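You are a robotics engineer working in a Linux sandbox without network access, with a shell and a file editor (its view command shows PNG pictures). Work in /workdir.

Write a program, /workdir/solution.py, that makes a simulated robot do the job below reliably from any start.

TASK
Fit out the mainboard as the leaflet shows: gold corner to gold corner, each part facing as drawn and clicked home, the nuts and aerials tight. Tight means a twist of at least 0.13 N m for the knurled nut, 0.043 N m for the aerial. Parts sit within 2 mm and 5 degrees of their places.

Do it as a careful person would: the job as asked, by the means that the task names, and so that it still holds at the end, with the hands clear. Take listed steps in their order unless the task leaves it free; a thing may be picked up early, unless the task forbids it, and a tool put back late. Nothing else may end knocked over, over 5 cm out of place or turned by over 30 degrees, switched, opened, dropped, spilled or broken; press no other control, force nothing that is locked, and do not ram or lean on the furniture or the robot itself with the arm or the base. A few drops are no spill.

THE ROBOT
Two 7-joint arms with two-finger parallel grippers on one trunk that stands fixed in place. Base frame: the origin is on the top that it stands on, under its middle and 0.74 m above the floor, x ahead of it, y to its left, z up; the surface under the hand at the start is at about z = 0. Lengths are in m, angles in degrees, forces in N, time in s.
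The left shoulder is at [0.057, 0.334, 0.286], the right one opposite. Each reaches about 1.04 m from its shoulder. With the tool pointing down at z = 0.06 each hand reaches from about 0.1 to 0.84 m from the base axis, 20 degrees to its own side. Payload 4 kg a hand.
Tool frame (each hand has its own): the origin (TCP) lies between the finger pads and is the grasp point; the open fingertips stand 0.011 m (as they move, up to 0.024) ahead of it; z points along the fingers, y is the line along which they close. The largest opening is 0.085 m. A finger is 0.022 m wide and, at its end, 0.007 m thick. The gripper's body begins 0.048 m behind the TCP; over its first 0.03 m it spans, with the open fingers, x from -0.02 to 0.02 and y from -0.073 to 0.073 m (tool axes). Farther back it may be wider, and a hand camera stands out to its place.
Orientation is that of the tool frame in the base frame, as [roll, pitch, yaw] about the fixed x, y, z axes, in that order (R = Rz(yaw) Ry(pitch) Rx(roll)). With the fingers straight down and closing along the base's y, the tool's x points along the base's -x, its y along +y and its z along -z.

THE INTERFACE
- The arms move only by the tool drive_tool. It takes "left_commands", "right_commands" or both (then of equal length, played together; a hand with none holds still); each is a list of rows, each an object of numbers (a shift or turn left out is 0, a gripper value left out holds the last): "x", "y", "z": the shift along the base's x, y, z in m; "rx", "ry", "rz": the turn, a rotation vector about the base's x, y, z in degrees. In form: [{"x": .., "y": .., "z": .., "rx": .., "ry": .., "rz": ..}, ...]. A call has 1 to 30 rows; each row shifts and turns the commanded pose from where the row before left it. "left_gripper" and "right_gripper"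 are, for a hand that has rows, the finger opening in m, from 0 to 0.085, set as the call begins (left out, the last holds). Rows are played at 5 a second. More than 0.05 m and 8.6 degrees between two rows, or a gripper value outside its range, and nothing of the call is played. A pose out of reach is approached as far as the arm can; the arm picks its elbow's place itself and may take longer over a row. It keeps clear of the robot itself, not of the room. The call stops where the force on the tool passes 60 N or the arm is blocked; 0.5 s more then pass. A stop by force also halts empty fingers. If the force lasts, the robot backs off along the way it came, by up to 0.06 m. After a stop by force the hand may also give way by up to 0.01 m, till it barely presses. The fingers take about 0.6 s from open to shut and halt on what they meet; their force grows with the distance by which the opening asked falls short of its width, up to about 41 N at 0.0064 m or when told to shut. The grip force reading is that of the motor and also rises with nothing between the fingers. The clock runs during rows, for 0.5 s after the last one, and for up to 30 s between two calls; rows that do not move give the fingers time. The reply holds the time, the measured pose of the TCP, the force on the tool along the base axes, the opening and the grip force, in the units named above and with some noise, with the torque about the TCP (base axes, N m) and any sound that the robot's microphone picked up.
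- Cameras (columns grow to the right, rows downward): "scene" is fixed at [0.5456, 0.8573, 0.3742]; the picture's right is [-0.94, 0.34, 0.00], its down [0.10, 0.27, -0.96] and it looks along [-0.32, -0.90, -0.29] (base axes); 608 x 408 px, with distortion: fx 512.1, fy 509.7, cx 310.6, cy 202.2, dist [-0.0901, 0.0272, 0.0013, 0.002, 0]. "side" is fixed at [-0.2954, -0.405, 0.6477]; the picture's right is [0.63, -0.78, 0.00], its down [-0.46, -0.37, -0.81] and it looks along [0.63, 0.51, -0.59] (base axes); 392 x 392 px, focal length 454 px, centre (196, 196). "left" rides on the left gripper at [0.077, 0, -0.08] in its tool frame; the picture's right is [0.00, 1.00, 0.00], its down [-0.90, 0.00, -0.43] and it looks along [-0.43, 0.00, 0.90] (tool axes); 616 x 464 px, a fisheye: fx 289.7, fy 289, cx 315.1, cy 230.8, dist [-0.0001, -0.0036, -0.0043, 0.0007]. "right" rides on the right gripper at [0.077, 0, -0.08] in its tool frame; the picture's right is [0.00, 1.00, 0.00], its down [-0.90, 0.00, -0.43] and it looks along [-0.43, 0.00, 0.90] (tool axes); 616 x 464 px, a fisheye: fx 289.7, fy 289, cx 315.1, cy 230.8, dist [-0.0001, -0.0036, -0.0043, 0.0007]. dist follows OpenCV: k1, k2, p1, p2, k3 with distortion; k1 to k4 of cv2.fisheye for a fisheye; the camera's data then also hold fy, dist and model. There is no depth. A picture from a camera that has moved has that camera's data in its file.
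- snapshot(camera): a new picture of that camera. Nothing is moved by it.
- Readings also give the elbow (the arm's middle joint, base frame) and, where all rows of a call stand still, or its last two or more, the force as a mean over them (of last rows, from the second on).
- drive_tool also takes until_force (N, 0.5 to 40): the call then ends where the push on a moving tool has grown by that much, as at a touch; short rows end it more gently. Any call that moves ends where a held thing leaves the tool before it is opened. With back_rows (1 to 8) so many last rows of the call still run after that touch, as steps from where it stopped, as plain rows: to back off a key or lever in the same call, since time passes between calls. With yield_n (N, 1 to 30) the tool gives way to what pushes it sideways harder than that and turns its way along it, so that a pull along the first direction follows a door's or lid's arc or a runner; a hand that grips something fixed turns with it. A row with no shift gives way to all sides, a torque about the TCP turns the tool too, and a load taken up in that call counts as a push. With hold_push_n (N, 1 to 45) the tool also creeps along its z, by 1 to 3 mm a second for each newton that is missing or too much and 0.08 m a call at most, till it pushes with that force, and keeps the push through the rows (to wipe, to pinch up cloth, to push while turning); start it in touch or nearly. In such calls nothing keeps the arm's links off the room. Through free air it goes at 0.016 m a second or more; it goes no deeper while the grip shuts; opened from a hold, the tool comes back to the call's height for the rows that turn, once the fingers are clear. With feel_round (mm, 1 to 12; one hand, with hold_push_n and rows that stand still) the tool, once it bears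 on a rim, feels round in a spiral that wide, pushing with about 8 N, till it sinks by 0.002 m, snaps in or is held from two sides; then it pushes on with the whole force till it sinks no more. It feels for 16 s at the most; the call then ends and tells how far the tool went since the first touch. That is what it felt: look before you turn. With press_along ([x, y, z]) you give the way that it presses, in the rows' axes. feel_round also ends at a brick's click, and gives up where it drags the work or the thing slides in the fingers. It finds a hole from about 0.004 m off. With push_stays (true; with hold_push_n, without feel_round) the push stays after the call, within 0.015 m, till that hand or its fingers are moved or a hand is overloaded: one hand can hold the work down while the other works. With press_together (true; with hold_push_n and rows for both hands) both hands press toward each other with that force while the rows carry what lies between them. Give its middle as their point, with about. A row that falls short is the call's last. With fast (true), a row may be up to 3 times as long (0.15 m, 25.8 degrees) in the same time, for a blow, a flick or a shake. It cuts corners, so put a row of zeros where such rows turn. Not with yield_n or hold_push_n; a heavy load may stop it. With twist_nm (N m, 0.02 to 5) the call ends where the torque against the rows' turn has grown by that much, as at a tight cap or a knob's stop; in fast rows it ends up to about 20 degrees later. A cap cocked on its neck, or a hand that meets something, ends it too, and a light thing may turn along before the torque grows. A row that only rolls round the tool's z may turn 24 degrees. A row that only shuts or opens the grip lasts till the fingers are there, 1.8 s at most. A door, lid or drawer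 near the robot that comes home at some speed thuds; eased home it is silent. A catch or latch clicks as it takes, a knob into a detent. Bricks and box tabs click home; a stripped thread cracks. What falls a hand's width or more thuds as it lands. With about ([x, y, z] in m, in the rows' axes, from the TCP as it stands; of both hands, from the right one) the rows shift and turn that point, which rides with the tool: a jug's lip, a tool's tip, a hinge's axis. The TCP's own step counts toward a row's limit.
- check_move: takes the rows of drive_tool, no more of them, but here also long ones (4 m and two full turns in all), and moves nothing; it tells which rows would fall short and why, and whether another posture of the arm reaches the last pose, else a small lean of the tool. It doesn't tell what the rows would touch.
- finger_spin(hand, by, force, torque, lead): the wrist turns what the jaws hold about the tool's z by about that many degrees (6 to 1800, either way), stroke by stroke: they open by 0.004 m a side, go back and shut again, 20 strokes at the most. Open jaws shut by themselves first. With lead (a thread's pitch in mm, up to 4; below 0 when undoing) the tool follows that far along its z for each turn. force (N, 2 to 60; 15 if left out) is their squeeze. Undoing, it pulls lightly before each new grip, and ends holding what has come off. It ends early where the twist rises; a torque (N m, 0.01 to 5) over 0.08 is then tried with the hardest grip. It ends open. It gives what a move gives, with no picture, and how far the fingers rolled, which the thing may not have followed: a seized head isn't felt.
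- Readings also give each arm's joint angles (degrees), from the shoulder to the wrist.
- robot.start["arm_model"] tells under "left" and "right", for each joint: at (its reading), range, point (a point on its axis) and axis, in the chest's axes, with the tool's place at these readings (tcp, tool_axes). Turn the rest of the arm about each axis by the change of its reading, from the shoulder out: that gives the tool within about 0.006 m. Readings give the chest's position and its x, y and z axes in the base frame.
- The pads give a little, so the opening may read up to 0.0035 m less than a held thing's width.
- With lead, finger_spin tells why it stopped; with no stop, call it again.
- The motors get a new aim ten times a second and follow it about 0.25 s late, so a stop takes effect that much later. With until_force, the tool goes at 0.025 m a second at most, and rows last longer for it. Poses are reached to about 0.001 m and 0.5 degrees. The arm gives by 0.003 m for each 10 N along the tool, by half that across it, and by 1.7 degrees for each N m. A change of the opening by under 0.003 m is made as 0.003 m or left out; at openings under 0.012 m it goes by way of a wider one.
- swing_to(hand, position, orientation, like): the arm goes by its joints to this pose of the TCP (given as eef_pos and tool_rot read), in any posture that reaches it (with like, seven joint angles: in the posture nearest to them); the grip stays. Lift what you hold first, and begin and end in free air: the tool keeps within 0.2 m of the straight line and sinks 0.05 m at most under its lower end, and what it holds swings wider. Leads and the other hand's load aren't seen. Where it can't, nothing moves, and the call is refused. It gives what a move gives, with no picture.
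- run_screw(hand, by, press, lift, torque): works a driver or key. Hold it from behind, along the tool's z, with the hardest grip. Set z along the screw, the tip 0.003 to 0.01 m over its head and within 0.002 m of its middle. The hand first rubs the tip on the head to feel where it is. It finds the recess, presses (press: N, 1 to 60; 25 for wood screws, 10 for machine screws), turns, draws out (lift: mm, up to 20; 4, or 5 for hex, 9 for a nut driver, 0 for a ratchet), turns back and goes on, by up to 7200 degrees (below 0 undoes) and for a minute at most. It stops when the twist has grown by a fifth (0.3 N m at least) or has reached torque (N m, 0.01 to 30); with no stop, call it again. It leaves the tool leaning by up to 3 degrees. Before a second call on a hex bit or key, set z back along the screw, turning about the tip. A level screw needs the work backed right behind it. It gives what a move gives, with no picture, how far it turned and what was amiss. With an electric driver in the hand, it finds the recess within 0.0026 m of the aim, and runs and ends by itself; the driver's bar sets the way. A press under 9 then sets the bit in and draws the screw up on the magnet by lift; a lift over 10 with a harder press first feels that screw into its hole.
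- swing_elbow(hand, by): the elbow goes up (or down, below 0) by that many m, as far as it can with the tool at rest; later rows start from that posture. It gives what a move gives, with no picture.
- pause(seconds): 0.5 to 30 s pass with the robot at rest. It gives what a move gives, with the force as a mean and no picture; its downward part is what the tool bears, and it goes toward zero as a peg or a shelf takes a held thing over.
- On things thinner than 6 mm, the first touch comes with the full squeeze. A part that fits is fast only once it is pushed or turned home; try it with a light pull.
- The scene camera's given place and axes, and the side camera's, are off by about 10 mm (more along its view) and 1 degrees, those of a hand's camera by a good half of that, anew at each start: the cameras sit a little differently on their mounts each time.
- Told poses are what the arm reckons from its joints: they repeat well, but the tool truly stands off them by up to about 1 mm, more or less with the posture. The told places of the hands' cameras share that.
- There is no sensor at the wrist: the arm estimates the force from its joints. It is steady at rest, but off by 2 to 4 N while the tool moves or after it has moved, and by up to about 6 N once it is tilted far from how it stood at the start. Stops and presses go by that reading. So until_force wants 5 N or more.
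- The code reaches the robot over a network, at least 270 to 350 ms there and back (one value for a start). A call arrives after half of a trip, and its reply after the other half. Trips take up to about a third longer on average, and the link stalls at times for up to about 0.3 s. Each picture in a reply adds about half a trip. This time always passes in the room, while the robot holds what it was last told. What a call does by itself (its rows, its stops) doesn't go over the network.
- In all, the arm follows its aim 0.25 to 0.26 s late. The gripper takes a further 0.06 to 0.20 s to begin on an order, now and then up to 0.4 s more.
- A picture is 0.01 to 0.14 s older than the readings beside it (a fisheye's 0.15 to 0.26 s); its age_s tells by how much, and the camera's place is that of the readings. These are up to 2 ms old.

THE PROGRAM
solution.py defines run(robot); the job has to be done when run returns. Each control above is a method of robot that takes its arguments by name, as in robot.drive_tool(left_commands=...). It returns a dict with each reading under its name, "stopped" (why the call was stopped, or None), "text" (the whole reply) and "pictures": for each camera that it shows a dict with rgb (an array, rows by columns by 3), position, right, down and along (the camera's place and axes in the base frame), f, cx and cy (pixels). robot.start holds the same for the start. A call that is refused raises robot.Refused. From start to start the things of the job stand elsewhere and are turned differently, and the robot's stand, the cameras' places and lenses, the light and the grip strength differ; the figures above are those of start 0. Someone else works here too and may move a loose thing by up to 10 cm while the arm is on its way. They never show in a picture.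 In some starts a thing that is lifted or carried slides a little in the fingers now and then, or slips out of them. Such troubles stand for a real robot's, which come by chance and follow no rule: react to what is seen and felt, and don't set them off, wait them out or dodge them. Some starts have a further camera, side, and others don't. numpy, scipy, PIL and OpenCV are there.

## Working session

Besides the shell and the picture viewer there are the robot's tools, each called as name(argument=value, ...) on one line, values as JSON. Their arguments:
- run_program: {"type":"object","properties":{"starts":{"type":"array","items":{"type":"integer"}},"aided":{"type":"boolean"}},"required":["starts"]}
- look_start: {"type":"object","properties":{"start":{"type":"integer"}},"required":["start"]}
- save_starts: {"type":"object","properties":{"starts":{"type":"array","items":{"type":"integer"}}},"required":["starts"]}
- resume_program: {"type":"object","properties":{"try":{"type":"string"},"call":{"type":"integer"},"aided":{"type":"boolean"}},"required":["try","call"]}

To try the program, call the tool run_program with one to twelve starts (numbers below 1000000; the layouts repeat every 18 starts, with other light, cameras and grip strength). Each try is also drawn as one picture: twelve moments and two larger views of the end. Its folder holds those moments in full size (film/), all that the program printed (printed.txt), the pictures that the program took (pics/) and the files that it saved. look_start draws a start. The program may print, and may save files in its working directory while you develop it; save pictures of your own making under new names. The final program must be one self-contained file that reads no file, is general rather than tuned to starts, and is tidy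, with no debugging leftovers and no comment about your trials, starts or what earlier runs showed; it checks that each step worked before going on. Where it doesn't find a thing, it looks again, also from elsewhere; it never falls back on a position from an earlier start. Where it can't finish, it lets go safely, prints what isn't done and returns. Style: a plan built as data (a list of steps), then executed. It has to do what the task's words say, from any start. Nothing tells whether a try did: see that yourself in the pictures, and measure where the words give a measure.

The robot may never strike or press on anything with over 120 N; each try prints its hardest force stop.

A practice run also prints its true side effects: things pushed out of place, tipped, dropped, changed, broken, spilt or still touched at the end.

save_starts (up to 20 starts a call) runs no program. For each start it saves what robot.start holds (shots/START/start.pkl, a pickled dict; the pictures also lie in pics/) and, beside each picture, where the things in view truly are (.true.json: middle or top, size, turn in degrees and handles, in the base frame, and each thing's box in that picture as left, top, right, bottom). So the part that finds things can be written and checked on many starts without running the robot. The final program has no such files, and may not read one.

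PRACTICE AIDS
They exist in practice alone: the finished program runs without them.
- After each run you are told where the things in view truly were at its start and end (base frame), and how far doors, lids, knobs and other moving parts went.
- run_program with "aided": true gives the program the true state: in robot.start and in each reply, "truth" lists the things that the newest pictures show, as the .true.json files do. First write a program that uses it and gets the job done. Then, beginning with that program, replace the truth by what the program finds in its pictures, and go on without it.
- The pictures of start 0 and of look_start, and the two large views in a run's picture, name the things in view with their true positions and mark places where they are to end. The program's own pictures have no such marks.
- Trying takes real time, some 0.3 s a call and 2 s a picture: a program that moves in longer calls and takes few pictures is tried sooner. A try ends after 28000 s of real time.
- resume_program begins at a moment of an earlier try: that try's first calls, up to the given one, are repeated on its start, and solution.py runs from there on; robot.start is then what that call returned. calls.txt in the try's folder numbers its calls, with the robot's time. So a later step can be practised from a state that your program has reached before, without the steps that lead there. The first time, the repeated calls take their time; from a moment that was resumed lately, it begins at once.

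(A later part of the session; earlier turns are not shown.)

View /workdir/runs/029_start9/film.png

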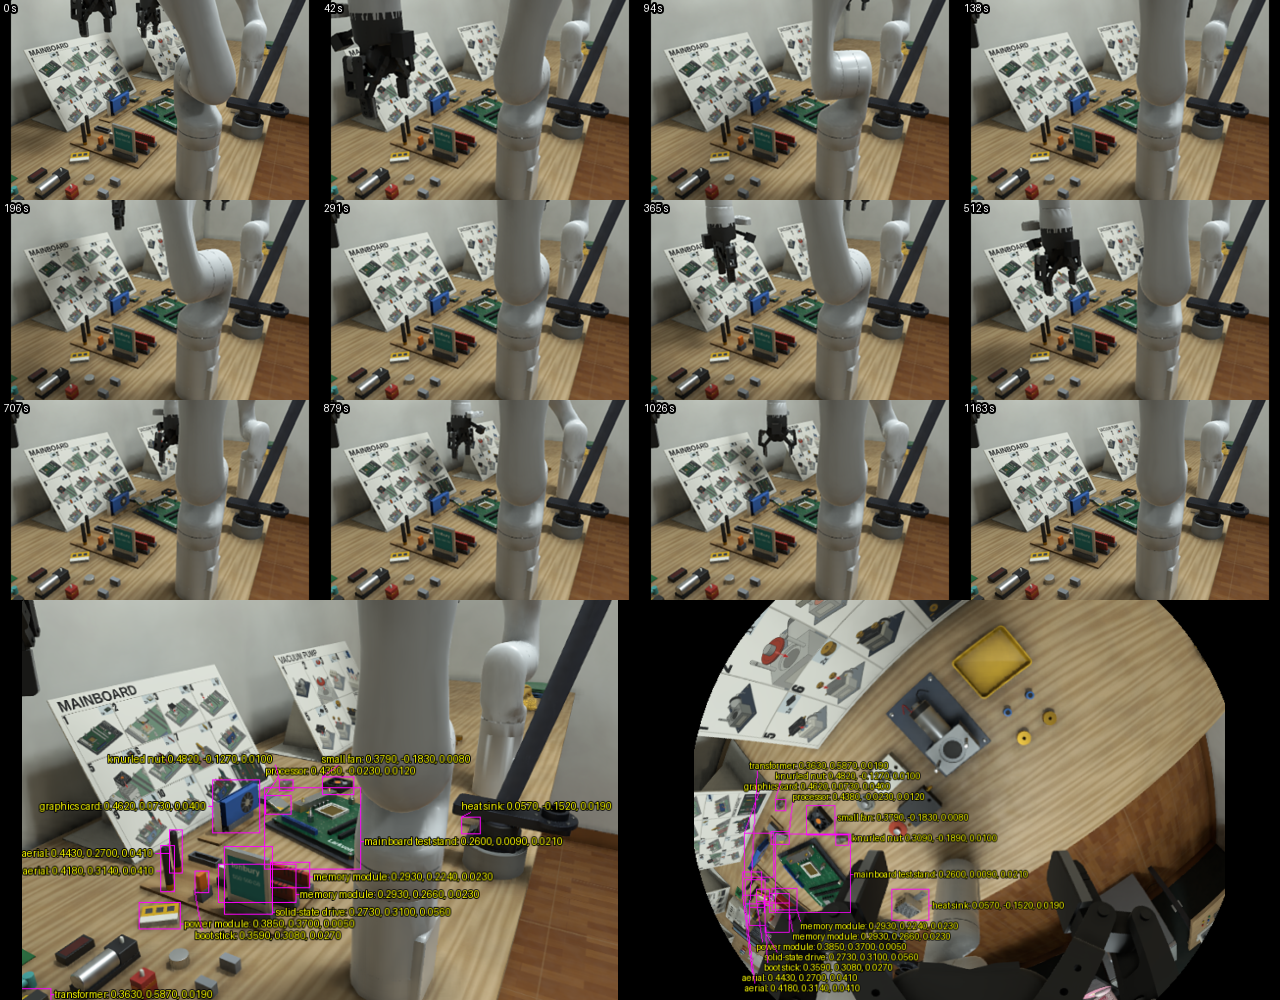

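```bash
cd /workdir && for d in runs/0{1,2}*_start*; do [ -f $d/log.txt ] || continue; awk -v d=$d '/^PICK processor/{f=1} /^STEP Step\(kind=.heat/{f=0} f&&/gripper.: 0.0(3[0-3])?[0-9]?}/{print d, $0} f&&/^FIT (hover|held|home)|^GAP/{print d,$0}' $d/log.txt | sed -e 's/q\[[^]]*\]//' -e 's/\[0\.[0-9 .]*\] d/d/' | cut -c6-190 | head -7; done | grep -v '^$' | tail -150
```

```text
022_start21 FIT hover processor v42 s0.63 o0.48 c0.81 at [ 470. -133.   21.] err [ 0.5 -0.3  0. ] yaw -1 tilt 0/0
022_start21     589 drive r n1 {'right_gripper': 0.032} p[ 470.5 -132.8   42.5]  Fz0.4 w35.4 
022_start21 FIT held d[-0.26  0.16  0.57 -0.03  0.42 -0.01] processor v43 s0.52 o0.40 c0.68 at [320.   1.  67.] err [-0.2 -0.6 -0.9] yaw -1 tilt 0/0
022_start21 FIT held d[-0.48  0.08  0.6  -0.02 -0.16 -0.01] processor v44 s0.56 o0.43 c0.72 at [320.   1.  40.] err [ 0.3 -1.8 -0.5] yaw -0 tilt 0/1
022_start21 GAP -1.4
022_start21 FIT home [ 0.06  0.06  0.41 -0.61  0.28 -0.5 ] processor v45 s0.68 o0.53 c0.88 at [320.   2.  26.] err [ 0.2 -0.9  1.4] yaw -0 tilt 1/0
022_start22 FIT hover processor v42 s0.68 o0.56 c0.83 at [468. -80.  21.] err [0.1 0.6 0.1] yaw -0 tilt 0/0
022_start22     566 drive r n1 {'right_gripper': 0.032} p[468.1 -80.5  42.7]  Fz0.7 w34.7 
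022_start22 FIT held d[-0.88 -0.02  0.37 -0.01  0.69  0.05] processor v43 s0.57 o0.42 c0.76 at [292.  56.  68.] err [ 0.4 -0.1 -0.1] yaw 1 tilt 0/0
022_start22 FIT held d[-0.4  -0.    0.43  0.01  0.15  0.  ] processor v44 s0.56 o0.38 c0.82 at [293.  57.  40.] err [ 0.3 -0.5 -0.3] yaw 0 tilt 0/1
022_start22 GAP -0.6
022_start22 FIT home [-0.02 -0.44 -0.95 -0.68  3.63 -0.2 ] processor v45 s0.71 o0.56 c0.90 at [293.  57.  25.] err [-0.4 -0.1  0. ] yaw 0 tilt 4/0
022_start8 FIT hover processor v46 s0.64 o0.53 c0.78 at [469. -81.  21.] err [ 0.6 -0.4 -0.2] yaw -0 tilt 0/0
022_start8     622 drive r n1 {'right_gripper': 0.032} p[468.9 -81.7  43.1]  Fz1.5 w34.7 
022_start8 FIT held d[-0.14  0.2   1.13 -0.05  0.77  0.03] processor v47 s0.54 o0.42 c0.70 at [337.  58.  67.] err [ 1.  -1.1 -1.3] yaw 0 tilt 1/1
022_start8 FIT held d[-0.13  0.11 -0.   -0.03  0.37 -0.  ] processor v48 s0.57 o0.43 c0.74 at [337.  58.  40.] err [ 0.1 -0.6 -0.7] yaw -0 tilt 1/1
022_start8 GAP -0.6
022_start8 FIT home [ 0.49  0.32 -0.07  0.17  1.39  0.06] processor v49 s0.71 o0.57 c0.88 at [337.  58.  26.] err [ 1.  -0.8  1. ] yaw 0 tilt 1/0
023_start18 FIT hover processor v44 s0.71 o0.59 c0.85 at [468.  20.  21.] err [-0.4  0.6 -0.3] yaw -0 tilt 0/0
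023_start18     644 drive l n1 {'left_gripper': 0.032} p[467.4  19.4  43.1]  Fz1.6 w35.2 
023_start18 FIT held d[-0.31  0.25  0.58 -0.09  0.25  0.1 ] processor v45 s0.42 o0.25 c0.72 at [213. 105.  67.] err [-0.1  1.3 -0.9] yaw 0 tilt 0/0
023_start18 FIT held d[-0.11  0.19  0.23 -0.05 -0.1   0.01] processor v46 s0.50 o0.34 c0.74 at [213. 106.  40.] err [-0.3  1.4 -1.3] yaw -0 tilt 0/0
023_start18 GAP -0.9
023_start18 FIT home [-0.02 -0.5   1.03  0.23  0.34 -0.03] processor v47 s0.70 o0.58 c0.84 at [212. 106.  26.] err [-0.4  1.1  1.2] yaw -0 tilt 0/0
023_start21 FIT hover processor v44 s0.63 o0.49 c0.80 at [ 470. -133.   21.] err [ 0.3 -0.4 -0.3] yaw -1 tilt 0/0
023_start21     627 drive r n1 {'right_gripper': 0.032} p[ 470.6 -133.    42.6]  Fz0.7 w34.7 
023_start21 FIT held d[-0.36  0.19  0.41 -0.05  0.57  0.02] processor v45 s0.53 o0.42 c0.68 at [319.   1.  67.] err [-0.2 -0.6 -0.6] yaw 0 tilt 0/0
023_start21 FIT held d[-0.28  0.09  0.25 -0.01  0.19 -0.01] processor v46 s0.54 o0.41 c0.71 at [320.   2.  40.] err [ 0.3 -1.3 -0.7] yaw 0 tilt 0/1
023_start21 GAP -1.2
023_start21 FIT home [ 0.11 -0.3   0.32  0.2  -0.28 -0.27] processor v47 s0.70 o0.55 c0.88 at [320.   2.  26.] err [-0.2 -1.1  1.2] yaw -0 tilt 0/0
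023_start22 FIT hover processor v46 s0.66 o0.52 c0.83 at [468. -81.  21.] err [ 0.3 -0.3 -0.3] yaw -0 tilt 0/0
023_start22     648 drive r n1 {'right_gripper': 0.032} p[468.7 -81.2  43.1]  Fz3.3 w34.7 
023_start22 FIT held d[-0.31 -0.01  0.02 -0.01 -0.01  0.05] processor v47 s0.60 o0.47 c0.76 at [292.  57.  68.] err [ 0.2 -1.  -0.2] yaw 0 tilt 0/0
023_start22 FIT held d[-0.23 -0.    0.61  0.    0.14  0.02] processor v48 s0.54 o0.37 c0.79 at [293.  56.  40.] err [ 0.1 -0.8 -0. ] yaw -0 tilt 0/0
023_start22 GAP 0.3
023_start22 FIT home [-0.23  0.19  0.71 -0.23 -0.49 -1.  ] processor v49 s0.71 o0.56 c0.91 at [293.  57.  27.] err [ 0.2 -2.   0.7] yaw -1 tilt 1/4
023_start8 FIT hover processor v44 s0.64 o0.52 c0.79 at [469. -81.  20.] err [ 0.5 -0.2 -1. ] yaw -0 tilt 0/0
023_start8     641 drive r n1 {'right_gripper': 0.032} p[469.  -80.6  43.4]  Fz2.0 w35.3 
023_start8 FIT held d[-0.78  0.07  0.1  -0.04  0.46  0.05] processor v45 s0.47 o0.34 c0.66 at [335.  58.  68.] err [0.3 0.8 0.7] yaw 1 tilt 1/0
023_start8 FIT held d[-0.82  0.07  0.43 -0.04  0.56  0.03] processor v46 s0.53 o0.38 c0.73 at [337.  58.  41.] err [ 0.6  0.1 -0. ] yaw 0 tilt 0/1
023_start8 GAP -0.3
023_start8 FIT home [-0.22 -0.32  0.95 -0.88 -1.3  -0.26] processor v47 s0.66 o0.52 c0.84 at [336.  59.  27.] err [0.2 1.  1.8] yaw -0 tilt 1/0
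024_start18 FIT hover processor v50 s0.70 o0.58 c0.84 at [468.  19.  21.] err [-0.5  0.3 -0.3] yaw 0 tilt 0/0
024_start18     750 drive l n1 {'left_gripper': 0.032} p[467.4  19.   43.1]  Fz0.5 w34.7 
024_start18 FIT held 0.41 d[-0.26  0.25 -0.45 -0.08  0.2   0.09] processor v51 s0.41 o0.23 c0.71 at [212. 106.  68.] err [-0.1  1.1  0.3] yaw 0 tilt 0/1
024_start18 FIT held 0.54 d[-0.25  0.22  1.24 -0.08  0.05  0.1 ] processor v52 s0.54 o0.39 c0.74 at [212. 106.  38.] err [-1.1  0.4 -0.8] yaw -0 tilt 0/0
024_start18 GAP -0.7
024_start18 FIT home [-0.07 -0.32  1.3   0.22  0.68 -0.03] processor v53 s0.72 o0.62 c0.83 at [212. 106.  27.] err [-0.9  0.   1.6] yaw -0 tilt 1/0
024_start19 FIT hover processor v42 s0.68 o0.54 c0.85 at [ 468. -130.   20.] err [ 0.1  0.5 -0.7] yaw 0 tilt 0/0
024_start19     611 drive r n1 {'right_gripper': 0.032} p[ 467.7 -130.3   42.7]  Fz-0.8 w34.8 
024_start19 FIT held 0.58 d[-0.27  0.27  0.55 -0.08  0.08  0.04] processor v43 s0.58 o0.44 c0.77 at [190. -74.  68.] err [ 0.4  0.5 -0.4] yaw -0 tilt 0/1
024_start19 FIT held 0.60 d[-0.52  0.1   0.45 -0.02  0.71 -0.01] processor v44 s0.60 o0.45 c0.79 at [191. -74.  39.] err [ 0.9  0.8 -0.6] yaw -0 tilt 1/0
024_start19 GAP -0.8
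024_start19 FIT home [-0.23  0.32 -0.06 -0.29  0.61  0.58] processor v45 s0.69 o0.54 c0.87 at [190. -74.  25.] err [-0.1  0.9  0.4] yaw 1 tilt 1/0
024_start20 FIT hover processor v42 s0.68 o0.55 c0.84 at [468. -30.  19.] err [-0.3  0.5 -1.7] yaw -0 tilt 0/0
024_start20     626 drive l n1 {'left_gripper': 0.032} p[468.  -31.8  42.7]  Fz4.7 w35.2 
024_start20 FIT held 0.43 d[-0.23  0.16  0.16 -0.04  0.21  0.03] processor v43 s0.43 o0.25 c0.75 at [327. 109.  68.] err [ 0.  -0.4 -0.1] yaw -0 tilt 0/0
024_start20 FIT held 0.53 d[-0.39  0.09 -0.04 -0.01 -0.35 -0.01] processor v44 s0.53 o0.36 c0.79 at [328. 108.  40.] err [0.  0.1 0.4] yaw -1 tilt 0/0
024_start20 GAP -0.1
024_start20 FIT home [-0.16 -0.28  0.63  0.37  0.51 -0.18] processor v45 s0.72 o0.60 c0.86 at [328. 108.  26.] err [-0.2 -0.4  1.4] yaw 0 tilt 1/0
024_start21 FIT hover processor v44 s0.61 o0.48 c0.78 at [ 471. -133.   21.] err [ 0.7  0.1 -0.1] yaw -1 tilt 0/0
024_start21     627 drive r n1 {'right_gripper': 0.032} p[ 470.6 -132.8   42.8]  Fz-0.1 w35.4 
024_start21 FIT held 0.47 d[-0.39  0.1  -0.09 -0.05 -0.03  0.07] processor v45 s0.47 o0.34 c0.65 at [320.   1.  68.] err [0.2 0.9 0.9] yaw 0 tilt 0/0
024_start21 FIT held 0.48 d[-0.53  0.11  0.23 -0.04  0.05  0.04] processor v46 s0.48 o0.32 c0.70 at [320.   1.  41.] err [-0.4  0.4  0.9] yaw 0 tilt 0/0
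024_start21 GAP -0.8
024_start21 FIT home [-0.2  -0.35  0.83 -0.66 -2.04 -0.18] processor v47 s0.70 o0.57 c0.85 at [320.   2.  27.] err [-0.3  0.3  1.9] yaw -0 tilt 2/0
024_start22 FIT hover processor v48 s0.68 o0.55 c0.83 at [468. -81.  21.] err [ 0.4 -0.   0.2] yaw -0 tilt 0/0
024_start22     678 drive r n1 {'right_gripper': 0.032} p[468.5 -81.9  42.8]  Fz1.4 w34.7 
024_start22 FIT held 0.58 d[-0.82  0.05  0.07 -0.02  0.76  0.04] processor v49 s0.58 o0.44 c0.76 at [292.  57.  69.] err [ 0.2 -0.5  0.6] yaw -0 tilt 1/0
024_start22 FIT held 0.57 d[-0.32  0.    0.45  0.01  0.22 -0.02] processor v50 s0.57 o0.40 c0.81 at [294.  56.  40.] err [ 0.5 -0.8  0.3] yaw -0 tilt 0/1
024_start22 GAP -0.7
024_start22 FIT home [ 0.59  0.2  -0.32 -0.06 -1.07 -0.75] processor v51 s0.69 o0.54 c0.88 at [293.  56.  26.] err [ 0.4 -0.8  0.8] yaw -0 tilt 1/0
024_start8 FIT hover processor v44 s0.65 o0.53 c0.81 at [469. -81.  20.] err [ 0.8 -0.2 -0.7] yaw -0 tilt 0/0
024_start8     644 drive r n1 {'right_gripper': 0.032} p[469.  -82.   42.8]  Fz0.6 w34.7 
024_start8 FIT held 0.51 d[-0.51  0.21  0.22 -0.06  0.92  0.04] processor v45 s0.51 o0.39 c0.68 at [336.  58.  68.] err [ 0.3 -0.8  0.1] yaw -0 tilt 1/0
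024_start8 FIT held 0.57 d[-0.39  0.09  0.23 -0.01  0.44 -0.02] processor v46 s0.57 o0.43 c0.75 at [337.  58.  40.] err [ 0.8 -0.2 -0.9] yaw -0 tilt 0/1
024_start8 GAP -0.8
024_start8 FIT home [ 0.53  0.34 -0.78  0.06 -0.06 -0.1 ] processor v47 s0.67 o0.52 c0.87 at [337.  58.  25.] err [ 0.8 -1.   0.1] yaw -0 tilt 0/0
029_start10 FIT hover processor v42 s0.66 o0.53 c0.82 at [ 469. -131.   20.] err [ 0.9  0.4 -1. ] yaw -0 tilt 0/0
029_start10     626 drive r n1 {'right_gripper': 0.032} p[ 468.8 -130.    43.6]  Fz1.4 w34.7 
029_start10 FIT held 0.54 d[-0.48  0.23 -0.36 -0.06  0.54  0.01] processor v43 s0.54 o0.39 c0.74 at [268.  -4.  68.] err [ 0.6 -0.2 -0.3] yaw 0 tilt 1/0
029_start10 FIT held 0.60 d[-0.15  0.15  0.29 -0.08  0.17  0.06] processor v44 s0.60 o0.45 c0.80 at [268.  -3.  40.] err [ 0.3  0.3 -1.5] yaw -0 tilt 0/1
029_start10 GAP -0.6 (0.2)
029_start10 FIT home [ 0.23 -0.09  0.36  0.16  0.04  0.16] processor v45 s0.72 o0.57 c0.91 at [267.  -3.  26.] err [0.3 0.1 0.5] yaw 1 tilt 0/0
029_start19 FIT hover processor v42 s0.68 o0.55 c0.83 at [ 468. -130.   20.] err [ 0.3  0.9 -0.7] yaw -0 tilt 0/0
029_start19     618 drive r n1 {'right_gripper': 0.032} p[ 468.2 -130.3   42.9]  Fz-1.4 w35.2 
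029_start19 FIT held 0.59 d[-0.27  0.29  0.38 -0.1  -0.06  0.07] processor v43 s0.59 o0.46 c0.77 at [191. -74.  67.] err [-0.3  0.7 -1.1] yaw 0 tilt 0/0
029_start19 FIT held 0.58 d[-0.14  0.09  0.41 -0.04 -0.02  0.02] processor v44 s0.58 o0.44 c0.76 at [190. -74.  40.] err [ 0.4  1.  -1.4] yaw -0 tilt 0/0
029_start19 GAP -1.3 (0.4)
029_start19 FIT home [-0.18  0.06  0.24 -0.78  0.33  0.4 ] processor v45 s0.68 o0.53 c0.88 at [190. -74.  25.] err [-0.1  0.6  0.5] yaw 0 tilt 1/0
029_start5 FIT hover processor v42 s0.67 o0.56 c0.81 at [418. -81.  21.] err [ 0.4 -0.2  0.2] yaw -0 tilt 0/0
029_start5     600 drive r n1 {'right_gripper': 0.032} p[418.  -81.6  43.7]  Fz2.8 w35.0 
029_start5 FIT held 0.61 d[ 0.03  0.17  1.31 -0.03  0.43  0.  ] processor v43 s0.61 o0.47 c0.80 at [214.  49.  66.] err [ 0.3 -1.3 -0.9] yaw -0 tilt 0/0
029_start5 FIT held 0.60 d[-0.13  0.04  0.3  -0.01  0.41  0.02] processor v44 s0.60 o0.44 c0.83 at [215.  48.  40.] err [-0.2 -1.6 -1.1] yaw -0 tilt 1/0
029_start5 GAP -0.6 (0.4)
029_start5 FIT home [ 0.08 -0.08  0.77  0.01 -1.05 -0.23] processor v45 s0.63 o0.47 c0.86 at [214.  48.  27.] err [ 0.3 -0.6  1.7] yaw -0 tilt 1/0
029_start6 FIT hover processor v45 s0.69 o0.57 c0.84 at [468.  69.  20.] err [ 0. -0. -1.] yaw 0 tilt 0/0
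029_start6     694 drive l n1 {'left_gripper': 0.032} p[467.9  68.9  42.6]  Fz0.9 w35.0 
029_start6 FIT held 0.47 d[-0.34  0.07  0.24 -0.03  0.38  0.01] processor v46 s0.47 o0.31 c0.70 at [345. 188.  67.] err [-0.3 -0.2 -1.2] yaw 0 tilt 0/0
029_start6 FIT held 0.51 d[-0.15  0.05  0.41 -0.02  0.03  0.02] processor v47 s0.51 o0.37 c0.71 at [345. 186.  39.] err [-0.2  0.3 -0.9] yaw 0 tilt 0/0
029_start6 GAP -0.7 (0.7)
029_start6 GAP -0.6 (0.4)
029_start6 FIT home [ 0.08 -0.41  1.   -0.09 -0.57 -0.  ] processor v48 s0.70 o0.58 c0.84 at [344. 186.  26.] err [0.3 0.4 0.9] yaw 0 tilt 1/0
029_start7 FIT hover processor v42 s0.66 o0.52 c0.83 at [468. -31.  21.] err [ 0.   0.4 -0.4] yaw -0 tilt 0/0
029_start7     661 drive r n1 {'right_gripper': 0.032} p[467.8 -30.7  43.7]  Fz0.5 w35.3 
029_start7 FIT held 0.51 d[-0.63  0.08  0.92 -0.02  0.49  0.04] processor v43 s0.51 o0.43 c0.61 at [297. -10.  66.] err [-0.8 -0.1 -1.6] yaw -0 tilt 0/0
029_start7 FIT held 0.54 d[-0.25  0.04  0.25 -0.    0.21  0.  ] processor v44 s0.54 o0.45 c0.65 at [299. -10.  39.] err [-0.2 -0.3 -1. ] yaw 0 tilt 0/1
029_start7 GAP -1.6 (0.5)
029_start7 FIT home [-0.01 -0.11  0.62  0.27 -3.4   0.38] processor v45 s0.47 o0.35 c0.63 at [299. -10.  26.] err [-0.3 -0.3  0.9] yaw 0 tilt 4/0
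029_start9 FIT hover processor v42 s0.68 o0.58 c0.81 at [468. -31.  22.] err [-0.2  0.4  0.6] yaw -0 tilt 0/0
029_start9     632 drive r n1 {'right_gripper': 0.032} p[467.  -30.2  44.5]  Fz1.8 w32.5 stopped in row 1 (right hand): the held thing left the tool; the commanded pose is now the measu
029_start9 FIT held 0.21 d[ 0.15 -0.06  0.68  0.    0.14 -0.02] processor v43 s0.21 o0.13 c0.33 at [315. -25.  67.] err [-148.2    5.8   45.9] yaw -107 tilt 0/0
029_start9 FIT held 0.16 d[ 0.01 -0.07 14.33  0.05 -0.01 -0.07] processor v44 s0.19 o0.12 c0.31 at [469. -29.  57.] err [ 5.5  2.2 36.2] yaw 0 tilt 0/0
029_start9 FIT hover processor v47 s0.18 o0.11 c0.29 at [464. -28.  17.] err [23.9  3.2  4.4] yaw -0 tilt 0/31
029_start9 FIT hover processor v55 s0.56 o0.50 c0.64 at [438. -31.  13.] err [-1.6 -0.  -0.4] yaw 90 tilt 32/31
029_start9     812 drive r n1 {'right_gripper': 0.032} p[425.6 -32.6  32.9]  Fz0.4 w31.5 
```

```bash
cd /workdir && grep -v '^    \|^  look\|^BOARD' runs/029_start10/log.txt | sed -e 's/\[0\.[0-9 .]*\] d/d/' | cut -c1-200 | sed -n '15,150p'
```

```text
PICK processor 2.0 0.9 right 51 [ 0.47 -0.13  0.04] [-0.  0. -1.] fit
FIT hover processor v42 s0.66 o0.53 c0.82 at [ 469. -131.   20.] err [ 0.9  0.4 -1. ] yaw -0 tilt 0/0
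FIT held 0.54 d[-0.48  0.23 -0.36 -0.06  0.54  0.01] processor v43 s0.54 o0.39 c0.74 at [268.  -4.  68.] err [ 0.6 -0.2 -0.3] yaw 0 tilt 1/0
FIT held 0.60 d[-0.15  0.15  0.29 -0.08  0.17  0.06] processor v44 s0.60 o0.45 c0.80 at [268.  -3.  40.] err [ 0.3  0.3 -1.5] yaw -0 tilt 0/1
GAP -0.6 (0.2)
FIT home [ 0.23 -0.09  0.36  0.16  0.04  0.16] processor v45 s0.72 o0.57 c0.91 at [267.  -3.  26.] err [0.3 0.1 0.5] yaw 1 tilt 0/0
STEP Step(kind='heat sink', seat=(-62, 16, 28), action='lay', amount=8)
PICK heat sink 3.2 3.1 left 70 [ 0.23 -0.29  0.03] [-0. -0. -1.] fit
FIT hover heat sink v46 s0.65 o0.49 c0.86 at [ 223. -288.   19.] err [-0.6 -0.3  0.3] yaw -180 tilt 0/0
FIT held 0.59 d[-0.07 -0.13  1.79  0.01 -0.25  0.01] heat sink v47 s0.59 o0.44 c0.81 at [267.  -2.  96.] err [-0.6  0.5 -1.1] yaw -180 tilt 0/0
FIT held 0.63 d[ 0.13 -0.08 -0.84  0.01 -0.15  0.  ] heat sink v48 s0.63 o0.49 c0.80 at [266.  -3.  71.] err [-0.1  0.6 -0.9] yaw -180 tilt 0/1
GAP 0.3 (0.6)
FIT home [-0.23 -0.15  0.63  0.64  0.26 -0.26] heat sink v49 s0.67 o0.54 c0.85 at [267.  -3.  48.] err [0.6 0.6 0.7] yaw 180 tilt 1/0
STEP Step(kind='knurled nut', seat=(-62, -42, 33), action='screw', amount=0.18)
PICK knurled nut 6.6 1.5 right 29 [ 0.34 -0.27  0.03] [ 0. -0. -1.] pass
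FIT hover knurled nut v50 s0.42 o0.23 c0.79 at [ 355. -265.    9.] err [ 0.6 -0.8 -0.8] yaw 2 tilt 90/90
TROUBLE the fingers did not get it
FIND knurled nut v[56, 57] guess 0.56 close 0.52 o0.27 c0.84 at [ 363. -248.    8.] err [ 0.5  0.1 -1.6] yaw 9 tilt 91/90
PICK knurled nut 6.6 1.5 right 29 [ 0.34 -0.36  0.03] [ 0.  0. -1.] pass
FIT hover knurled nut v58 s0.45 o0.24 c0.86 at [ 350. -352.   10.] err [ 1.4 -0.6 -0.3] yaw 128 tilt 90/90
MEETING 0.2 [ 0.   -0.71 -0.71] [ 0.    0.71 -0.71]
FIT held 0.54 d[ 0.1   0.11  0.04 -0.    0.44  0.14] knurled nut v60 s0.61 o0.44 c0.85 at [380.  11. 260.] err [ 0.1  0.6 -0. ] yaw 2 tilt 45/45
FIT taker [0.07 0.02 0.09] knurled nut v59 s0.52 o0.32 c0.83 at [380.  11. 260.] err [0.2 0.7 0.1] yaw 2 tilt 44/45
FIT held 0.40 d[ 0.1  -0.05  1.26  0.01 -0.03  0.  ] knurled nut v61 s0.40 o0.29 c0.55 at [212.  20.  97.] err [-0.4  0.  -0.1] yaw 1 tilt 0/1
FIT held 0.37 d[ 0.01 -0.04  0.2  -0.01 -0.2   0.  ] knurled nut v62 s0.37 o0.28 c0.49 at [213.  19.  68.] err [-0.4  0.5 -0.8] yaw 2 tilt 0/1
GAP 4.5 (0.2)
GAP 3.7
GAP 3.3
GAP 3.4
GAP 3.2
FIT home [ 0.18 -0.07  0.89  0.12  0.6   0.  ] knurled nut v63 s0.55 o0.42 c0.72 at [213.  18.  48.] err [-0.4  0.4  0.7] yaw 27 tilt 1/0
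STEP Step(kind='knurled nut', seat=(-62, 74, 33), action='screw', amount=0.18)
PICK knurled nut 6.7 1.6 right 29 [ 0.35 -0.25  0.02] [ 0. -0. -1.] pass
FIT hover knurled nut v64 s0.44 o0.26 c0.75 at [ 363. -248.    8.] err [ 0.8 -0.4 -1.6] yaw 87 tilt 90/90
TROUBLE the fingers did not get it
FIND knurled nut v[70, 71] guess 0.52 close 0.54 o0.26 c0.86 at [ 363. -248.    9.] err [ 0.7  0.2 -0.7] yaw -47 tilt 88/90
PICK knurled nut 6.2 1.1 right 29 [ 0.35 -0.25  0.03] [ 0. -0. -1.] pass
FIT hover knurled nut v72 s0.45 o0.28 c0.72 at [ 363. -248.    9.] err [ 0.6 -0.1 -0.7] yaw 87 tilt 90/90
TROUBLE the fingers did not get it
FIND knurled nut v[78, 79] guess 0.52 close 0.53 o0.33 c0.82 at [ 370. -263.    9.] err [ 1.2 -0.3 -1.1] yaw 1 tilt 89/90
PICK knurled nut 6.3 1.3 right 29 [ 0.36 -0.27  0.02] [ 0. -0. -1.] pass
FIT hover knurled nut v80 s0.41 o0.25 c0.69 at [ 370. -264.    9.] err [ 1.1 -0.9 -1.1] yaw -98 tilt 90/90
TROUBLE the fingers did not get it
FIND knurled nut v[86, 87] guess 0.48 close 0.50 o0.28 c0.79 at [ 381. -270.    8.] err [ 0.5 -0.7 -0.7] yaw 30 tilt 79/78
PICK knurled nut 6.6 1.0 right 29 [ 0.37 -0.27  0.03] [-0. -0. -1.] pass
FIT hover knurled nut v88 s0.43 o0.24 c0.74 at [ 381. -270.    8.] err [ 0.9 -1.1 -0.8] yaw 87 tilt 79/78
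TROUBLE the fingers did not get it
FIND knurled nut v[94, 95] guess 0.50 close 0.49 o0.31 c0.80 at [ 372. -272.    8.] err [ 0.6 -0.5 -0.6] yaw 30 tilt 77/78
PICK knurled nut 6.8 1.2 right 29 [ 0.36 -0.28  0.03] [-0. -0. -1.] pass
FIT hover knurled nut v96 s0.44 o0.26 c0.73 at [ 372. -272.    8.] err [ 0.8 -0.9 -0.7] yaw -94 tilt 77/78
MEETING 0.7 [ 0.   -0.62 -0.78] [ 0.    0.62 -0.78]
FIT held 0.55 d[ 0.76  0.21 -0.36 -0.   -0.21  0.15] knurled nut v98 s0.63 o0.48 c0.84 at [380.   9. 261.] err [ 0.4  0.6 -0.8] yaw -105 tilt 39/41
FIT taker [ 0.19 -0.06  0.85] knurled nut v97 s0.53 o0.35 c0.82 at [381.   8. 262.] err [0.5 0.5 0.1] yaw -105 tilt 39/41
FIT held 0.38 d[-2.19  0.11 -3.8  -0.01 -0.08 -0.01] knurled nut v99 s0.41 o0.21 c0.82 at [313. -14. 101.] err [-2.6  0.5  4.2] yaw -109 tilt 0/1
FIT held 0.43 d[ 0.17 -0.11  7.13  0.02 -0.03  0.01] knurled nut v100 s0.46 o0.36 c0.58 at [314. -16.  61.] err [-1.9  0.5 -2.8] yaw -109 tilt 0/1
GAP 5.9 (0.5)
GAP 3.9
TROUBLE it does not get tight
FIND knurled nut v[106, 107] guess 0.36 close 0.35 o0.08 c0.72 at [308. -23.  60.] err [101.8 -48.1  12.8] yaw 67 tilt 10/0
FIND knurled nut v[108, 109] guess 0.29 close 0.33 o0.09 c0.73 at [336.  36.  46.] err [130.4  10.9  -0.7] yaw -77 tilt 20/0
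FIND knurled nut v[110, 111] guess 0.28 close 0.32 o0.10 c0.75 at [338.  14.  40.] err [132.  -11.1  -6.8] yaw -25 tilt 13/0
FIND knurled nut v[112, 113] guess 0.53 close 0.55 o0.37 c0.78 at [ 369. -119.    9.] err [ 0.2  0.3 -1.5] yaw -3 tilt 90/90
PICK knurled nut 5.9 1.0 right 29 [ 0.38 -0.12  0.02] [ 0.  0. -1.] pass
FIT hover knurled nut v114 s0.45 o0.26 c0.78 at [ 369. -119.    9.] err [ 0.1  0.1 -1.5] yaw 91 tilt 90/90
MEETING -0.1 [-0.   -0.71 -0.71] [-0.    0.71 -0.71]
FIT held 0.45 d[-0.55  0.02 -0.54 -0.   -0.04 -0.01] knurled nut v116 s0.45 o0.23 c0.85 at [380.  11. 261.] err [ 0.2  1.8 -0.1] yaw -75 tilt 45/46
FIT taker [-0.1  -0.46  0.14] knurled nut v115 s0.44 o0.24 c0.82 at [380.  10. 261.] err [0.1 1.4 0.1] yaw -75 tilt 45/46
FIT held 0.39 d[-0.05 -0.07  0.18  0.05 -0.19  0.  ] knurled nut v117 s0.39 o0.22 c0.69 at [316. -15.  96.] err [ 0.4 -0.7  0.5] yaw -70 tilt 0/1
FIT held 0.44 d[-0.04 -0.03  0.74 -0.   -0.02  0.  ] knurled nut v118 s0.44 o0.34 c0.58 at [314. -16.  67.] err [ 0.   0.2 -0.1] yaw -70 tilt 0/1
GAP 5.1 (0.3)
GAP 3.6
GAP 1.9
GAP 1.3
GAP 1.3
FIT home [-0.14  0.22  0.73  0.15 -0.31  0.  ] knurled nut v119 s0.59 o0.42 c0.82 at [314. -15.  48.] err [-0.9 -0.4  0.6] yaw -51 tilt 0/0
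STEP Step(kind='fan', seat=(-62, 16, 60), action='click', amount=22)
PICK fan 0.3 0.0 right 66 [ 0.44 -0.26  0.02] [-0. -0. -1.] fit
FIT hover fan v120 s0.18 o0.08 c0.39 at [ 443. -256.    7.] err [-12.1  -2.3  -1.1] yaw -91 tilt 0/0
TROUBLE it is no longer where it was
FIND fan v[126, 127] guess 0.73 close 0.70 o0.67 c0.77 at [ 456. -254.    6.] err [ 0.5  0.1 -1.5] yaw -90 tilt 179/0
PICK fan 8.1 0.1 right 66 [ 0.46 -0.25  0.02] [ 0.  0. -1.] pass
FIT hover fan v128 s0.79 o0.79 c0.78 at [ 456. -253.    7.] err [ 0.7  0.6 -1.3] yaw -180 tilt 180/0
MEETING 3.0 [-0. -1. -0.] [-0.  1. -0.]
FIT held 0.55 d[ 0.74  0.53  0.49  0.   -0.31  0.03] fan v130 s0.63 o0.48 c0.81 at [381.   8. 249.] err [ 0.2  1.2 -0.7] yaw 180 tilt 90/90
FIT taker [-0.53  0.6  -0.09] fan v129 s0.46 o0.39 c0.55 at [381.   9. 249.] err [ 0.7  1.8 -0.8] yaw -180 tilt 90/90
FIT held 0.46 d[-0.55 -0.05  1.09  0.03  0.03 -0.04] fan v131 s0.46 o0.42 c0.51 at [260.   4. 113.] err [ 0.2 -0.1  0.8] yaw 180 tilt 0/179
FIT held 0.37 d[-0.14 -0.08  0.35  0.07 -0.09 -0.2 ] fan v132 s0.37 o0.27 c0.51 at [259.   5.  85.] err [0.2 0.1 0.2] yaw 180 tilt 0/179
GAP 0.5 (0.4)
GAP 0.0
GAP -0.7
FIT held 0.48 d[-0.5   0.   -0.31 -0.03 -0.07  0.05] fan v133 s0.48 o0.45 c0.51 at [259.   5. 114.] err [-0.3  0.1 -0.1] yaw 180 tilt 0/180
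FIT held 0.39 d[ 0.22 -0.07 -0.22 -0.01  0.02 -0.09] fan v134 s0.39 o0.30 c0.51 at [260.   5.  85.] err [-0.5  0.6  0.7] yaw -179 tilt 0/180
GAP -0.1 (0.2)
GAP -0.6
GAP -1.1
FIT held 0.47 d[-0.31 -0.01 -0.72 -0.04 -0.23  0.07] fan v135 s0.47 o0.44 c0.51 at [259.   5. 115.] err [-0.9  0.1 -0.4] yaw -180 tilt 0/180
FIT held 0.39 d[ 0.3  -0.04 -0.43 -0.02 -0.04 -0.03] fan v136 s0.39 o0.31 c0.50 at [260.   4.  85.] err [0.  0.4 0.2] yaw -180 tilt 0/179
GAP 0.7 (0.2)
GAP 0.1
GAP -0.6
TROUBLE it does not go home
FIT held 0.51 d[-0.09 -0.04 -0.59 -0.06  0.07  0.11] fan v137 s0.51 o0.52 c0.51 at [ 375. -224.   58.] err [-0.6  0.2  0.1] yaw -180 tilt 0/180
PICK fan 0.4 0.1 right 66 [ 0.38 -0.22  0.02] [-0. -0. -1.] fit
FIT hover fan v140 s0.57 o0.61 c0.54 at [ 377. -224.    8.] err [ 0.8 -0.4 -0.4] yaw -90 tilt 0/180
FIT held 0.50 d[ 0.34  0.25  1.05 -0.05 -0.23  0.09] fan v141 s0.50 o0.47 c0.54 at [259.   5. 112.] err [ 0.3 -0.1  0.1] yaw -90 tilt 0/180
FIT held 0.47 d[ 0.19  0.13 -0.04 -0.01 -0.09 -0.01] fan v142 s0.47 o0.42 c0.53 at [260.   5.  85.] err [-0.2  0.3  0.2] yaw -90 tilt 1/180
GAP 0.4 (0.1)
GAP -0.1
GAP -0.7
FIT held 0.47 d[-0.21  0.05 -0.91 -0.1  -0.18  0.03] fan v143 s0.47 o0.42 c0.54 at [260.   6. 113.] err [0.5 0.6 0.4] yaw -90 tilt 1/179
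FIT held 0.47 d[ 0.06  0.02  0.   -0.08 -0.07  0.01] fan v144 s0.47 o0.42 c0.53 at [260.   5.  85.] err [0.8 0.5 0.4] yaw -90 tilt 1/179
GAP 0.1 (0.4)
GAP -0.3
GAP -0.7
FIT held 0.48 d[-0.41  0.04 -1.    0.09  0.69 -0.12] fan v145 s0.48 o0.42 c0.54 at [260.   5. 114.] err [0.2 0.5 0.4] yaw -90 tilt 0/178
FIT held 0.46 d[-0.03  0.02  0.01  0.11  0.38 -0.12] fan v146 s0.46 o0.40 c0.53 at [260.   5.  85.] err [ 0.   0.4 -0.6] yaw -90 tilt 0/178
GAP 0.2 (0.2)
GAP -0.5
GAP -1.3
TROUBLE it does not go home
FIT held 0.53 d[ 0.24  0.04 -1.12 -0.06 -0.69  0.09] fan v147 s0.53 o0.52 c0.53 at [ 408. -255.   58.] err [ 0.8  0.6 -0.5] yaw -90 tilt 1/179
PICK fan 0.3 0.0 right 66 [ 0.41 -0.26  0.02] [-0. -0. -1.] fit
FIT hover fan v150 s0.44 o0.47 c0.42 at [ 408.2 -257.5    7.8]
FIT held 0.39 d[ 0.28  0.16 -0.31 -0.01 -0.35  0.09] fan v151 s0.39 o0.29 c0.52 at [260.   6. 114.] err [0.7 0.3 0.4] yaw -0 tilt 0/180
FIT held 0.39 d[0.01 0.14 0.17 0.04 0.18 0.03] fan v152 s0.39 o0.29 c0.53 at [260.   5.  86.] err [0.6 1.1 0.6] yaw -0 tilt 0/180
GAP 0.3 (0.2)
GAP 0.1
GAP -0.7
FIT held 0.37 d[-0.23  0.1  -1.37  0.1  -0.23 -0.08] fan v153 s0.37 o0.27 c0.52 at [260.   5. 115.] err [1.2 0.3 0.2] yaw -0 tilt 0/177
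FIT held 0.35 d[0.   0.09 0.28 0.08 0.11 0.  ] fan v154 s0.35 o0.24 c0.52 at [260.   4.  86.] err [ 0.5 -0.  -0.5] yaw -0 tilt 0/177
GAP 0.8 (0.4)
GAP -1.2
GAP -1.1
FIT held 0.42 d[-0.25  0.07 -1.41 -0.01  0.04  0.04] fan v155 s0.42 o0.35 c0.52 at [260.   5. 115.] err [ 0.9 -0.1  0.1] yaw -0 tilt 0/179
FIT held 0.40 d[0.05 0.03 0.15 0.01 0.07 0.02] fan v156 s0.40 o0.31 c0.53 at [260.   5.  85.] err [ 0.8  0.5 -0. ] yaw -0 tilt 0/179
GAP 0.8 (0.7)
```

```bash
cd /workdir && grep -v '^    \|^  look\|^BOARD' runs/029_start19/log.txt | sed -e 's/\[0\.[0-9 .]*\] d/d/' | cut -c1-200 | awk '/kind=.heat sink/{f=1} /kind=.knurled/{f=0} /kind=.power/{f=1} /kind=.graphics/{f=0} /kind=.aerial/{f=1} f' | head -120; grep -n "left the tool" -B4 -A6 runs/029_start19/log.txt | cut -c1-260
```

```text
STEP Step(kind='heat sink', seat=(-62, 16, 28), action='lay', amount=8)
PICK heat sink 3.7 2.8 left 70 [ 0.2  -0.26  0.03] [-0.  0. -1.] fit
FIT hover heat sink v46 s0.61 o0.46 c0.81 at [ 204. -264.   19.] err [ 0.6 -0.1 -0.5] yaw 0 tilt 0/0
TROUBLE the left arm was stopped on its way: stopped in row 4 (left hand): the held thing left the tool; the commanded pose is now the measured one
FIND heat sink v[52, 53] guess 0.66 close 0.63 o0.53 c0.83 at [ 231. -266.   19.] err [ 0.6 -0.3  0.1] yaw 1 tilt 0/0
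PICK heat sink 3.8 2.8 left 70 [ 0.23 -0.27  0.03] [-0. -0. -1.] fit
FIT hover heat sink v54 s0.62 o0.46 c0.83 at [ 231. -266.   18.] err [ 0.5 -0.4 -0.5] yaw -180 tilt 0/0
FIT held 0.60 d[ 0.45  0.21 -0.61 -0.05 -0.39  0.05] heat sink v55 s0.60 o0.43 c0.85 at [190. -75.  99.] err [-0.3 -0.3  0.6] yaw 180 tilt 0/0
FIT held 0.61 d[ 0.24  0.14 -0.23  0.16 -0.2  -0.08] heat sink v56 s0.61 o0.45 c0.82 at [189. -75.  70.] err [-1.6 -0.   0.4] yaw 180 tilt 0/0
GAP -0.3 (0.4)
FIT home [-0.2  -0.25  1.4   0.23 -0.19  0.65] heat sink v57 s0.70 o0.54 c0.91 at [190. -76.  49.] err [-1.3  0.3  1.5] yaw -180 tilt 1/0
STEP Step(kind='power module', seat=(63, 35, 20), action='click', amount=30)
PICK power module 6.2 1.1 left 67 [0.48 0.24 0.02] [-0.01 -0.26 -0.97] pass
FIT hover power module v82 s0.52 o0.40 c0.69 at [481. 242.   8.] err [-0.8 -0.3 -0.8] yaw -2 tilt 106/101
MEETING 0.1 [ 0.    0.71 -0.7 ] [ 0.   -0.71 -0.7 ]
TROUBLE the right arm fell short by 1 mm and 81 degrees
FIT held 0.64 d[ 0.55  0.05  0.15 -0.33 -1.42  0.28] power module v83 s0.64 o0.49 c0.85 at [ 376. -255.   55.] err [-1.1 -0.3  0.7] yaw 13 tilt 89/84
PICK power module 5.5 0.2 right 67 [ 0.37 -0.26  0.03] [-0.  0. -1.] pass
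FIT hover power module v86 s0.62 o0.43 c0.89 at [ 377. -255.    7.] err [-1.5  0.6  2. ] yaw -18 tilt 90/90
MEETING 0.3 [ 0.   -0.71 -0.71] [ 0.    0.71 -0.71]
TROUBLE the left arm fell short by 0 mm and 81 degrees
FIT held 0.66 d[-0.77  0.25  1.29 -0.01  1.93 -0.07] power module v87 s0.66 o0.52 c0.83 at [ 408. -256.   53.] err [0.6 0.3 0.6] yaw 83 tilt 92/90
PICK power module 5.2 0.0 right 67 [ 0.42 -0.26  0.02] [-0. -0. -1.] pass
FIT hover power module v90 s0.62 o0.52 c0.74 at [ 410. -256.    6.] err [0.7 0.1 1.1] yaw 2 tilt 90/90
MEETING 0.2 [ 0.   -0.71 -0.71] [ 0.    0.71 -0.71]
FIT held 0.50 d[-1.21  0.12  1.29  0.05  1.71 -0.13] power module v92 s0.62 o0.49 c0.79 at [380.  14. 262.] err [-0.4  1.4  0.4] yaw 0 tilt 47/45
FIT taker [-0.42 -2.31  0.14] power module v91 s0.56 o0.45 c0.71 at [379.  12. 262.] err [-0.8 -1.   0.5] yaw -1 tilt 48/45
FIT held 0.45 d[-0.2   0.21 -0.94  0.06 -0.17  0.1 ] power module v93 s0.45 o0.32 c0.62 at [303. -16.  91.] err [-0.3 -1.9 -0. ] yaw -0 tilt 0/0
FIT held 0.45 d[ 0.02  0.09 -0.31  0.07 -0.18 -0.  ] power module v94 s0.45 o0.33 c0.61 at [302. -17.  62.] err [-0.3 -2.   0.1] yaw -1 tilt 1/0
GAP 6.0 (1.1)
GAP -0.8
FIT home [-0.12  0.22 -1.03  0.69  0.09  0.05] power module v95 s0.54 o0.43 c0.68 at [302. -17.  38.] err [-0.2 -0.4 -0.5] yaw -0 tilt 1/0
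STEP Step(kind='aerial', seat=(-114, -12, 33.6), action='screw', amount=0.06)
PICK aerial 1.2 0.0 left 28 [0.42 0.21 0.08] [ 0.  0. -1.] fit
FIT hover aerial v108 s0.50 o0.40 c0.63 at [417. 214.  40.] err [-0.5 -0.1 -0.9] yaw -152 tilt 0/0
FIT held 0.46 d[-0.1   0.14 -0.35 -0.06  0.14 -0.  ] aerial v109 s0.46 o0.26 c0.82 at [ 149. -117.  117.] err [ 0.1 -0.  -0.8] yaw -152 tilt 0/0
FIT held 0.47 d[ 0.   -0.1  -0.3   0.13  0.03  0.  ] aerial v110 s0.47 o0.27 c0.82 at [ 149. -118.   89.] err [ 0.4 -0.3 -0.6] yaw -152 tilt 0/0
GAP 2.0 (0.6)
GAP 1.1
GAP 0.3
GAP 0.2
FIT home [ 0.38  0.66 -0.47  0.75 -0.47  0.04] aerial v111 s0.54 o0.37 c0.78 at [ 150. -118.   68.] err [-0.3 -0.1 -1. ] yaw -155 tilt 1/0
STEP Step(kind='aerial', seat=(-114, 62, 33.6), action='screw', amount=0.06)
PICK aerial 0.7 0.0 left 28 [0.44 0.17 0.08] [ 0.  0. -1.] fit
FIT hover aerial v112 s0.53 o0.47 c0.60 at [443. 170.  40.] err [-0.4  0.2 -0.9] yaw 128 tilt 0/0
TROUBLE the left arm was stopped on its way: stopped in row 12 (left hand): the held thing left the tool; the commanded pose is now the measured one
FIND aerial v[118, 119] guess 0.51 close 0.50 o0.35 c0.78 at [240.  18.  -2.] err [ 89.9 136.3 -70.7] yaw -106 tilt 78/0
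TROUBLE no hand can take it
FIND aerial v[125, 126] guess 0.48 close 0.41 o0.27 c0.47 at [363. -55.  37.] err [212.6  63.3 -31.7] yaw 120 tilt 88/0
FIND aerial v[127, 128] guess 0.41 close 0.46 o0.32 c0.78 at [299.  39.  -1.] err [149.1 157.3 -70.2] yaw -138 tilt 54/0
TROUBLE no hand can take it
FIND aerial v[134, 135] guess 0.46 close 0.39 o0.16 c0.74 at [395. -75.  30.] err [245.5  42.6 -38.8] yaw -21 tilt 8/0
FIND aerial v[136, 137] guess 0.45 close 0.40 o0.16 c0.76 at [395. -75.  29.] err [244.9  43.4 -40.3] yaw -172 tilt 8/0
FIND aerial v[138, 139] guess 0.41 close 0.32 o0.16 c0.40 at [396. -89.  -4.] err [246.5  29.  -72.6] yaw 53 tilt 56/0
FIND aerial v[140, 141] guess 0.40 close 0.38 o0.25 c0.50 at [395. -85.   1.] err [245.2  33.4 -68. ] yaw 116 tilt 69/0
PICK aerial 1.1 0.7 right 28 [ 0.4  -0.07  0.06] [-0.13 -0.06 -0.99] fit
FIT hover aerial v142 s0.17 o0.05 c0.51 at [394. -74.  29.] err [244.   44.4 -40.3] yaw 39 tilt 8/0
TROUBLE it is no longer where it was
FIND aerial v[148, 149] guess 0.42 close 0.48 o0.55 c0.69 at [ 266. -160.    2.] err [115.6 -42.3 -67.2] yaw -131 tilt 83/0
FIND aerial v[150, 151] guess 0.39 none
FIND aerial v[152, 153] guess 0.38 none
TROUBLE no hand can take it
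FIND aerial v[159, 160] guess 0.51 close 0.35 o0.20 c0.47 at [375.   1.  33.] err [224.6 119.  -35.7] yaw -68 tilt 64/0
FIND aerial v[161, 162] guess 0.48 close 0.34 o0.17 c0.64 at [368.   6.   7.] err [218.  124.2 -62.3] yaw 116 tilt 74/0
FIND aerial v[163, 164] guess 0.47 close 0.45 o0.55 c0.53 at [ 271. -158.    9.] err [121.3 -39.7 -60.2] yaw -30 tilt 96/0
FIND aerial v[165, 166] guess 0.41 close 0.41 o0.27 c0.59 at [335. -39.  21.] err [185.2  78.6 -47.7] yaw 26 tilt 90/0
TROUBLE no hand can take it
FIND aerial v[172, 173] guess 0.49 close 0.48 o0.51 c0.78 at [ 270. -160.   -1.] err [119.7 -41.5 -70.4] yaw -167 tilt 76/0
FIND aerial v[174, 175] guess 0.45 close 0.34 o0.23 c0.47 at [385. -55.   7.] err [235.   63.1 -62.4] yaw -10 tilt 84/0
FIND aerial v[176, 177] guess 0.41 close 0.32 o0.14 c0.48 at [ 360. -100.   33.] err [210.2  17.8 -36.4] yaw -139 tilt 10/0
FIND aerial v[178, 179] guess 0.41 close 0.41 o0.39 c0.52 at [ 268. -159.    6.] err [118.1 -40.8 -62.6] yaw -131 tilt 83/0
TROUBLE no hand can take it
231-    668 drive l n2  p[ 203.5 -264.3   32.5] q[76 57  0 67  1 56 17] Fz0.0 w70.3 
232-    670 drive l n2  p[ 203.4 -264.3   32.3] q[76 57  0 67  0 56 16] Fz-0.3 w70.3 
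233-    671 drive l n1 {'left_gripper': 0.0} p[ 204.  -264.    32.5] q[76 57  0 67  0 56 16] Fz-0.5 w54.0 
234-    673 drive l n6  p[ 203.3 -264.2   62.8] q[76 54 -1 66  1 60 16] Fz-3.7 w54.0 
235:    675 drive l n16  p[ 203.8 -264.   190.9] q[76 46  0 57  0 76 17] Fz0.6 w1.2 stopped in row 4 (left hand): the held thing left the tool; the commanded pose is now the measured one
236:TROUBLE the left arm was stopped on its way: stopped in row 4 (left hand): the held thing left the tool; the commanded pose is now the measured one
237-    677 drive l n1 {'left_gripper': 0.064} p[ 203.8 -264.   191.1] q[76 46  0 57  0 76 17] Fz0.5 w64.0 
238-    679 drive l n5  p[ 203.7 -263.7  240.9] q[76 45  0 51  0 84 17] Fz-0.2 w64.0 
239-    680 drive l n1 {'left_gripper': 0.085} p[ 203.7 -263.7  240.7] q[76 45  0 51  0 84 17] Fz-0.1 w85.2 
240-    682 drive l n3  p[ 203.8 -263.8  330.4] q[ 76  46   0  33   0 101  17] Fz-0.7 w85.2 
241-    689 swing l n0  p[266.5 -62.  330. ] q[ 47  20 -22  80   8  82 -99] Fz-1.2 w85.2 
242-    691 drive l n5  p[266.7 -61.9 221.6] q[  46   25  -23   93   10   64 -102] Fz-0.9 w84.8 
--
901-    2327 drive l n2  p[442.1 169.8  75.1] q[ 18  33  -6 110   5  37 115] Fz0.0 w28.3 
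902-    2329 drive l n2  p[443.3 170.4  75. ] q[ 18  33  -6 111   5  36 115] Fz-0.4 w28.3 
903-    2330 drive l n1 {'left_gripper': 0.0} p[443.1 170.3  74.8] q[ 18  33  -6 111   5  36 114] Fz-1.0 w12.0 
904-    2332 drive l n6  p[442.4 170.4 104.8] q[ 19  30  -5 110   4  40 116] Fz-2.8 w12.0 
905:    2336 drive l n14  p[153.  -29.  209.9] q[ 80  15   5 109  -1  56  31] Fz-0.8 w0.0 heard: thud, thud|stopped in row 12 (left hand): the held thing left the tool; the commanded pose is now the measured one
906:TROUBLE the left arm was stopped on its way: stopped in row 12 (left hand): the held thing left the tool; the commanded pose is now the measured one
907-    2337 drive l n1 {'left_gripper': 0.022} p[152.8 -29.2 209.8] q[ 79  15   5 109  -1  56  31] Fz-0.6 w22.1 heard: thud, thud, thud
908-    2339 drive l n5  p[153.  -28.8 260.3] q[ 79  11   4 103  -1  65  30] Fz-1.8 w22.1 
909-    2341 drive l n1 {'left_gripper': 0.085} p[153.  -28.7 259.9] q[ 79  11   4 103  -1  65  30] Fz-1.7 w85.2 
910-    2342 drive l n3  p[153.  -28.2 330.2] q[78  8  4 93  0 78 30] Fz-1.3 w85.2 
911-    2350 swing l n0  p[267.  -63.2 329.6] q[ 46  20 -23  79   8  82 -99] Fz-0.7 w85.2 
912-    2352 drive l n5  p[266.8 -63.  221.7] q[  47   25  -22   94   10   64 -101] Fz0.3 w85.2 
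```

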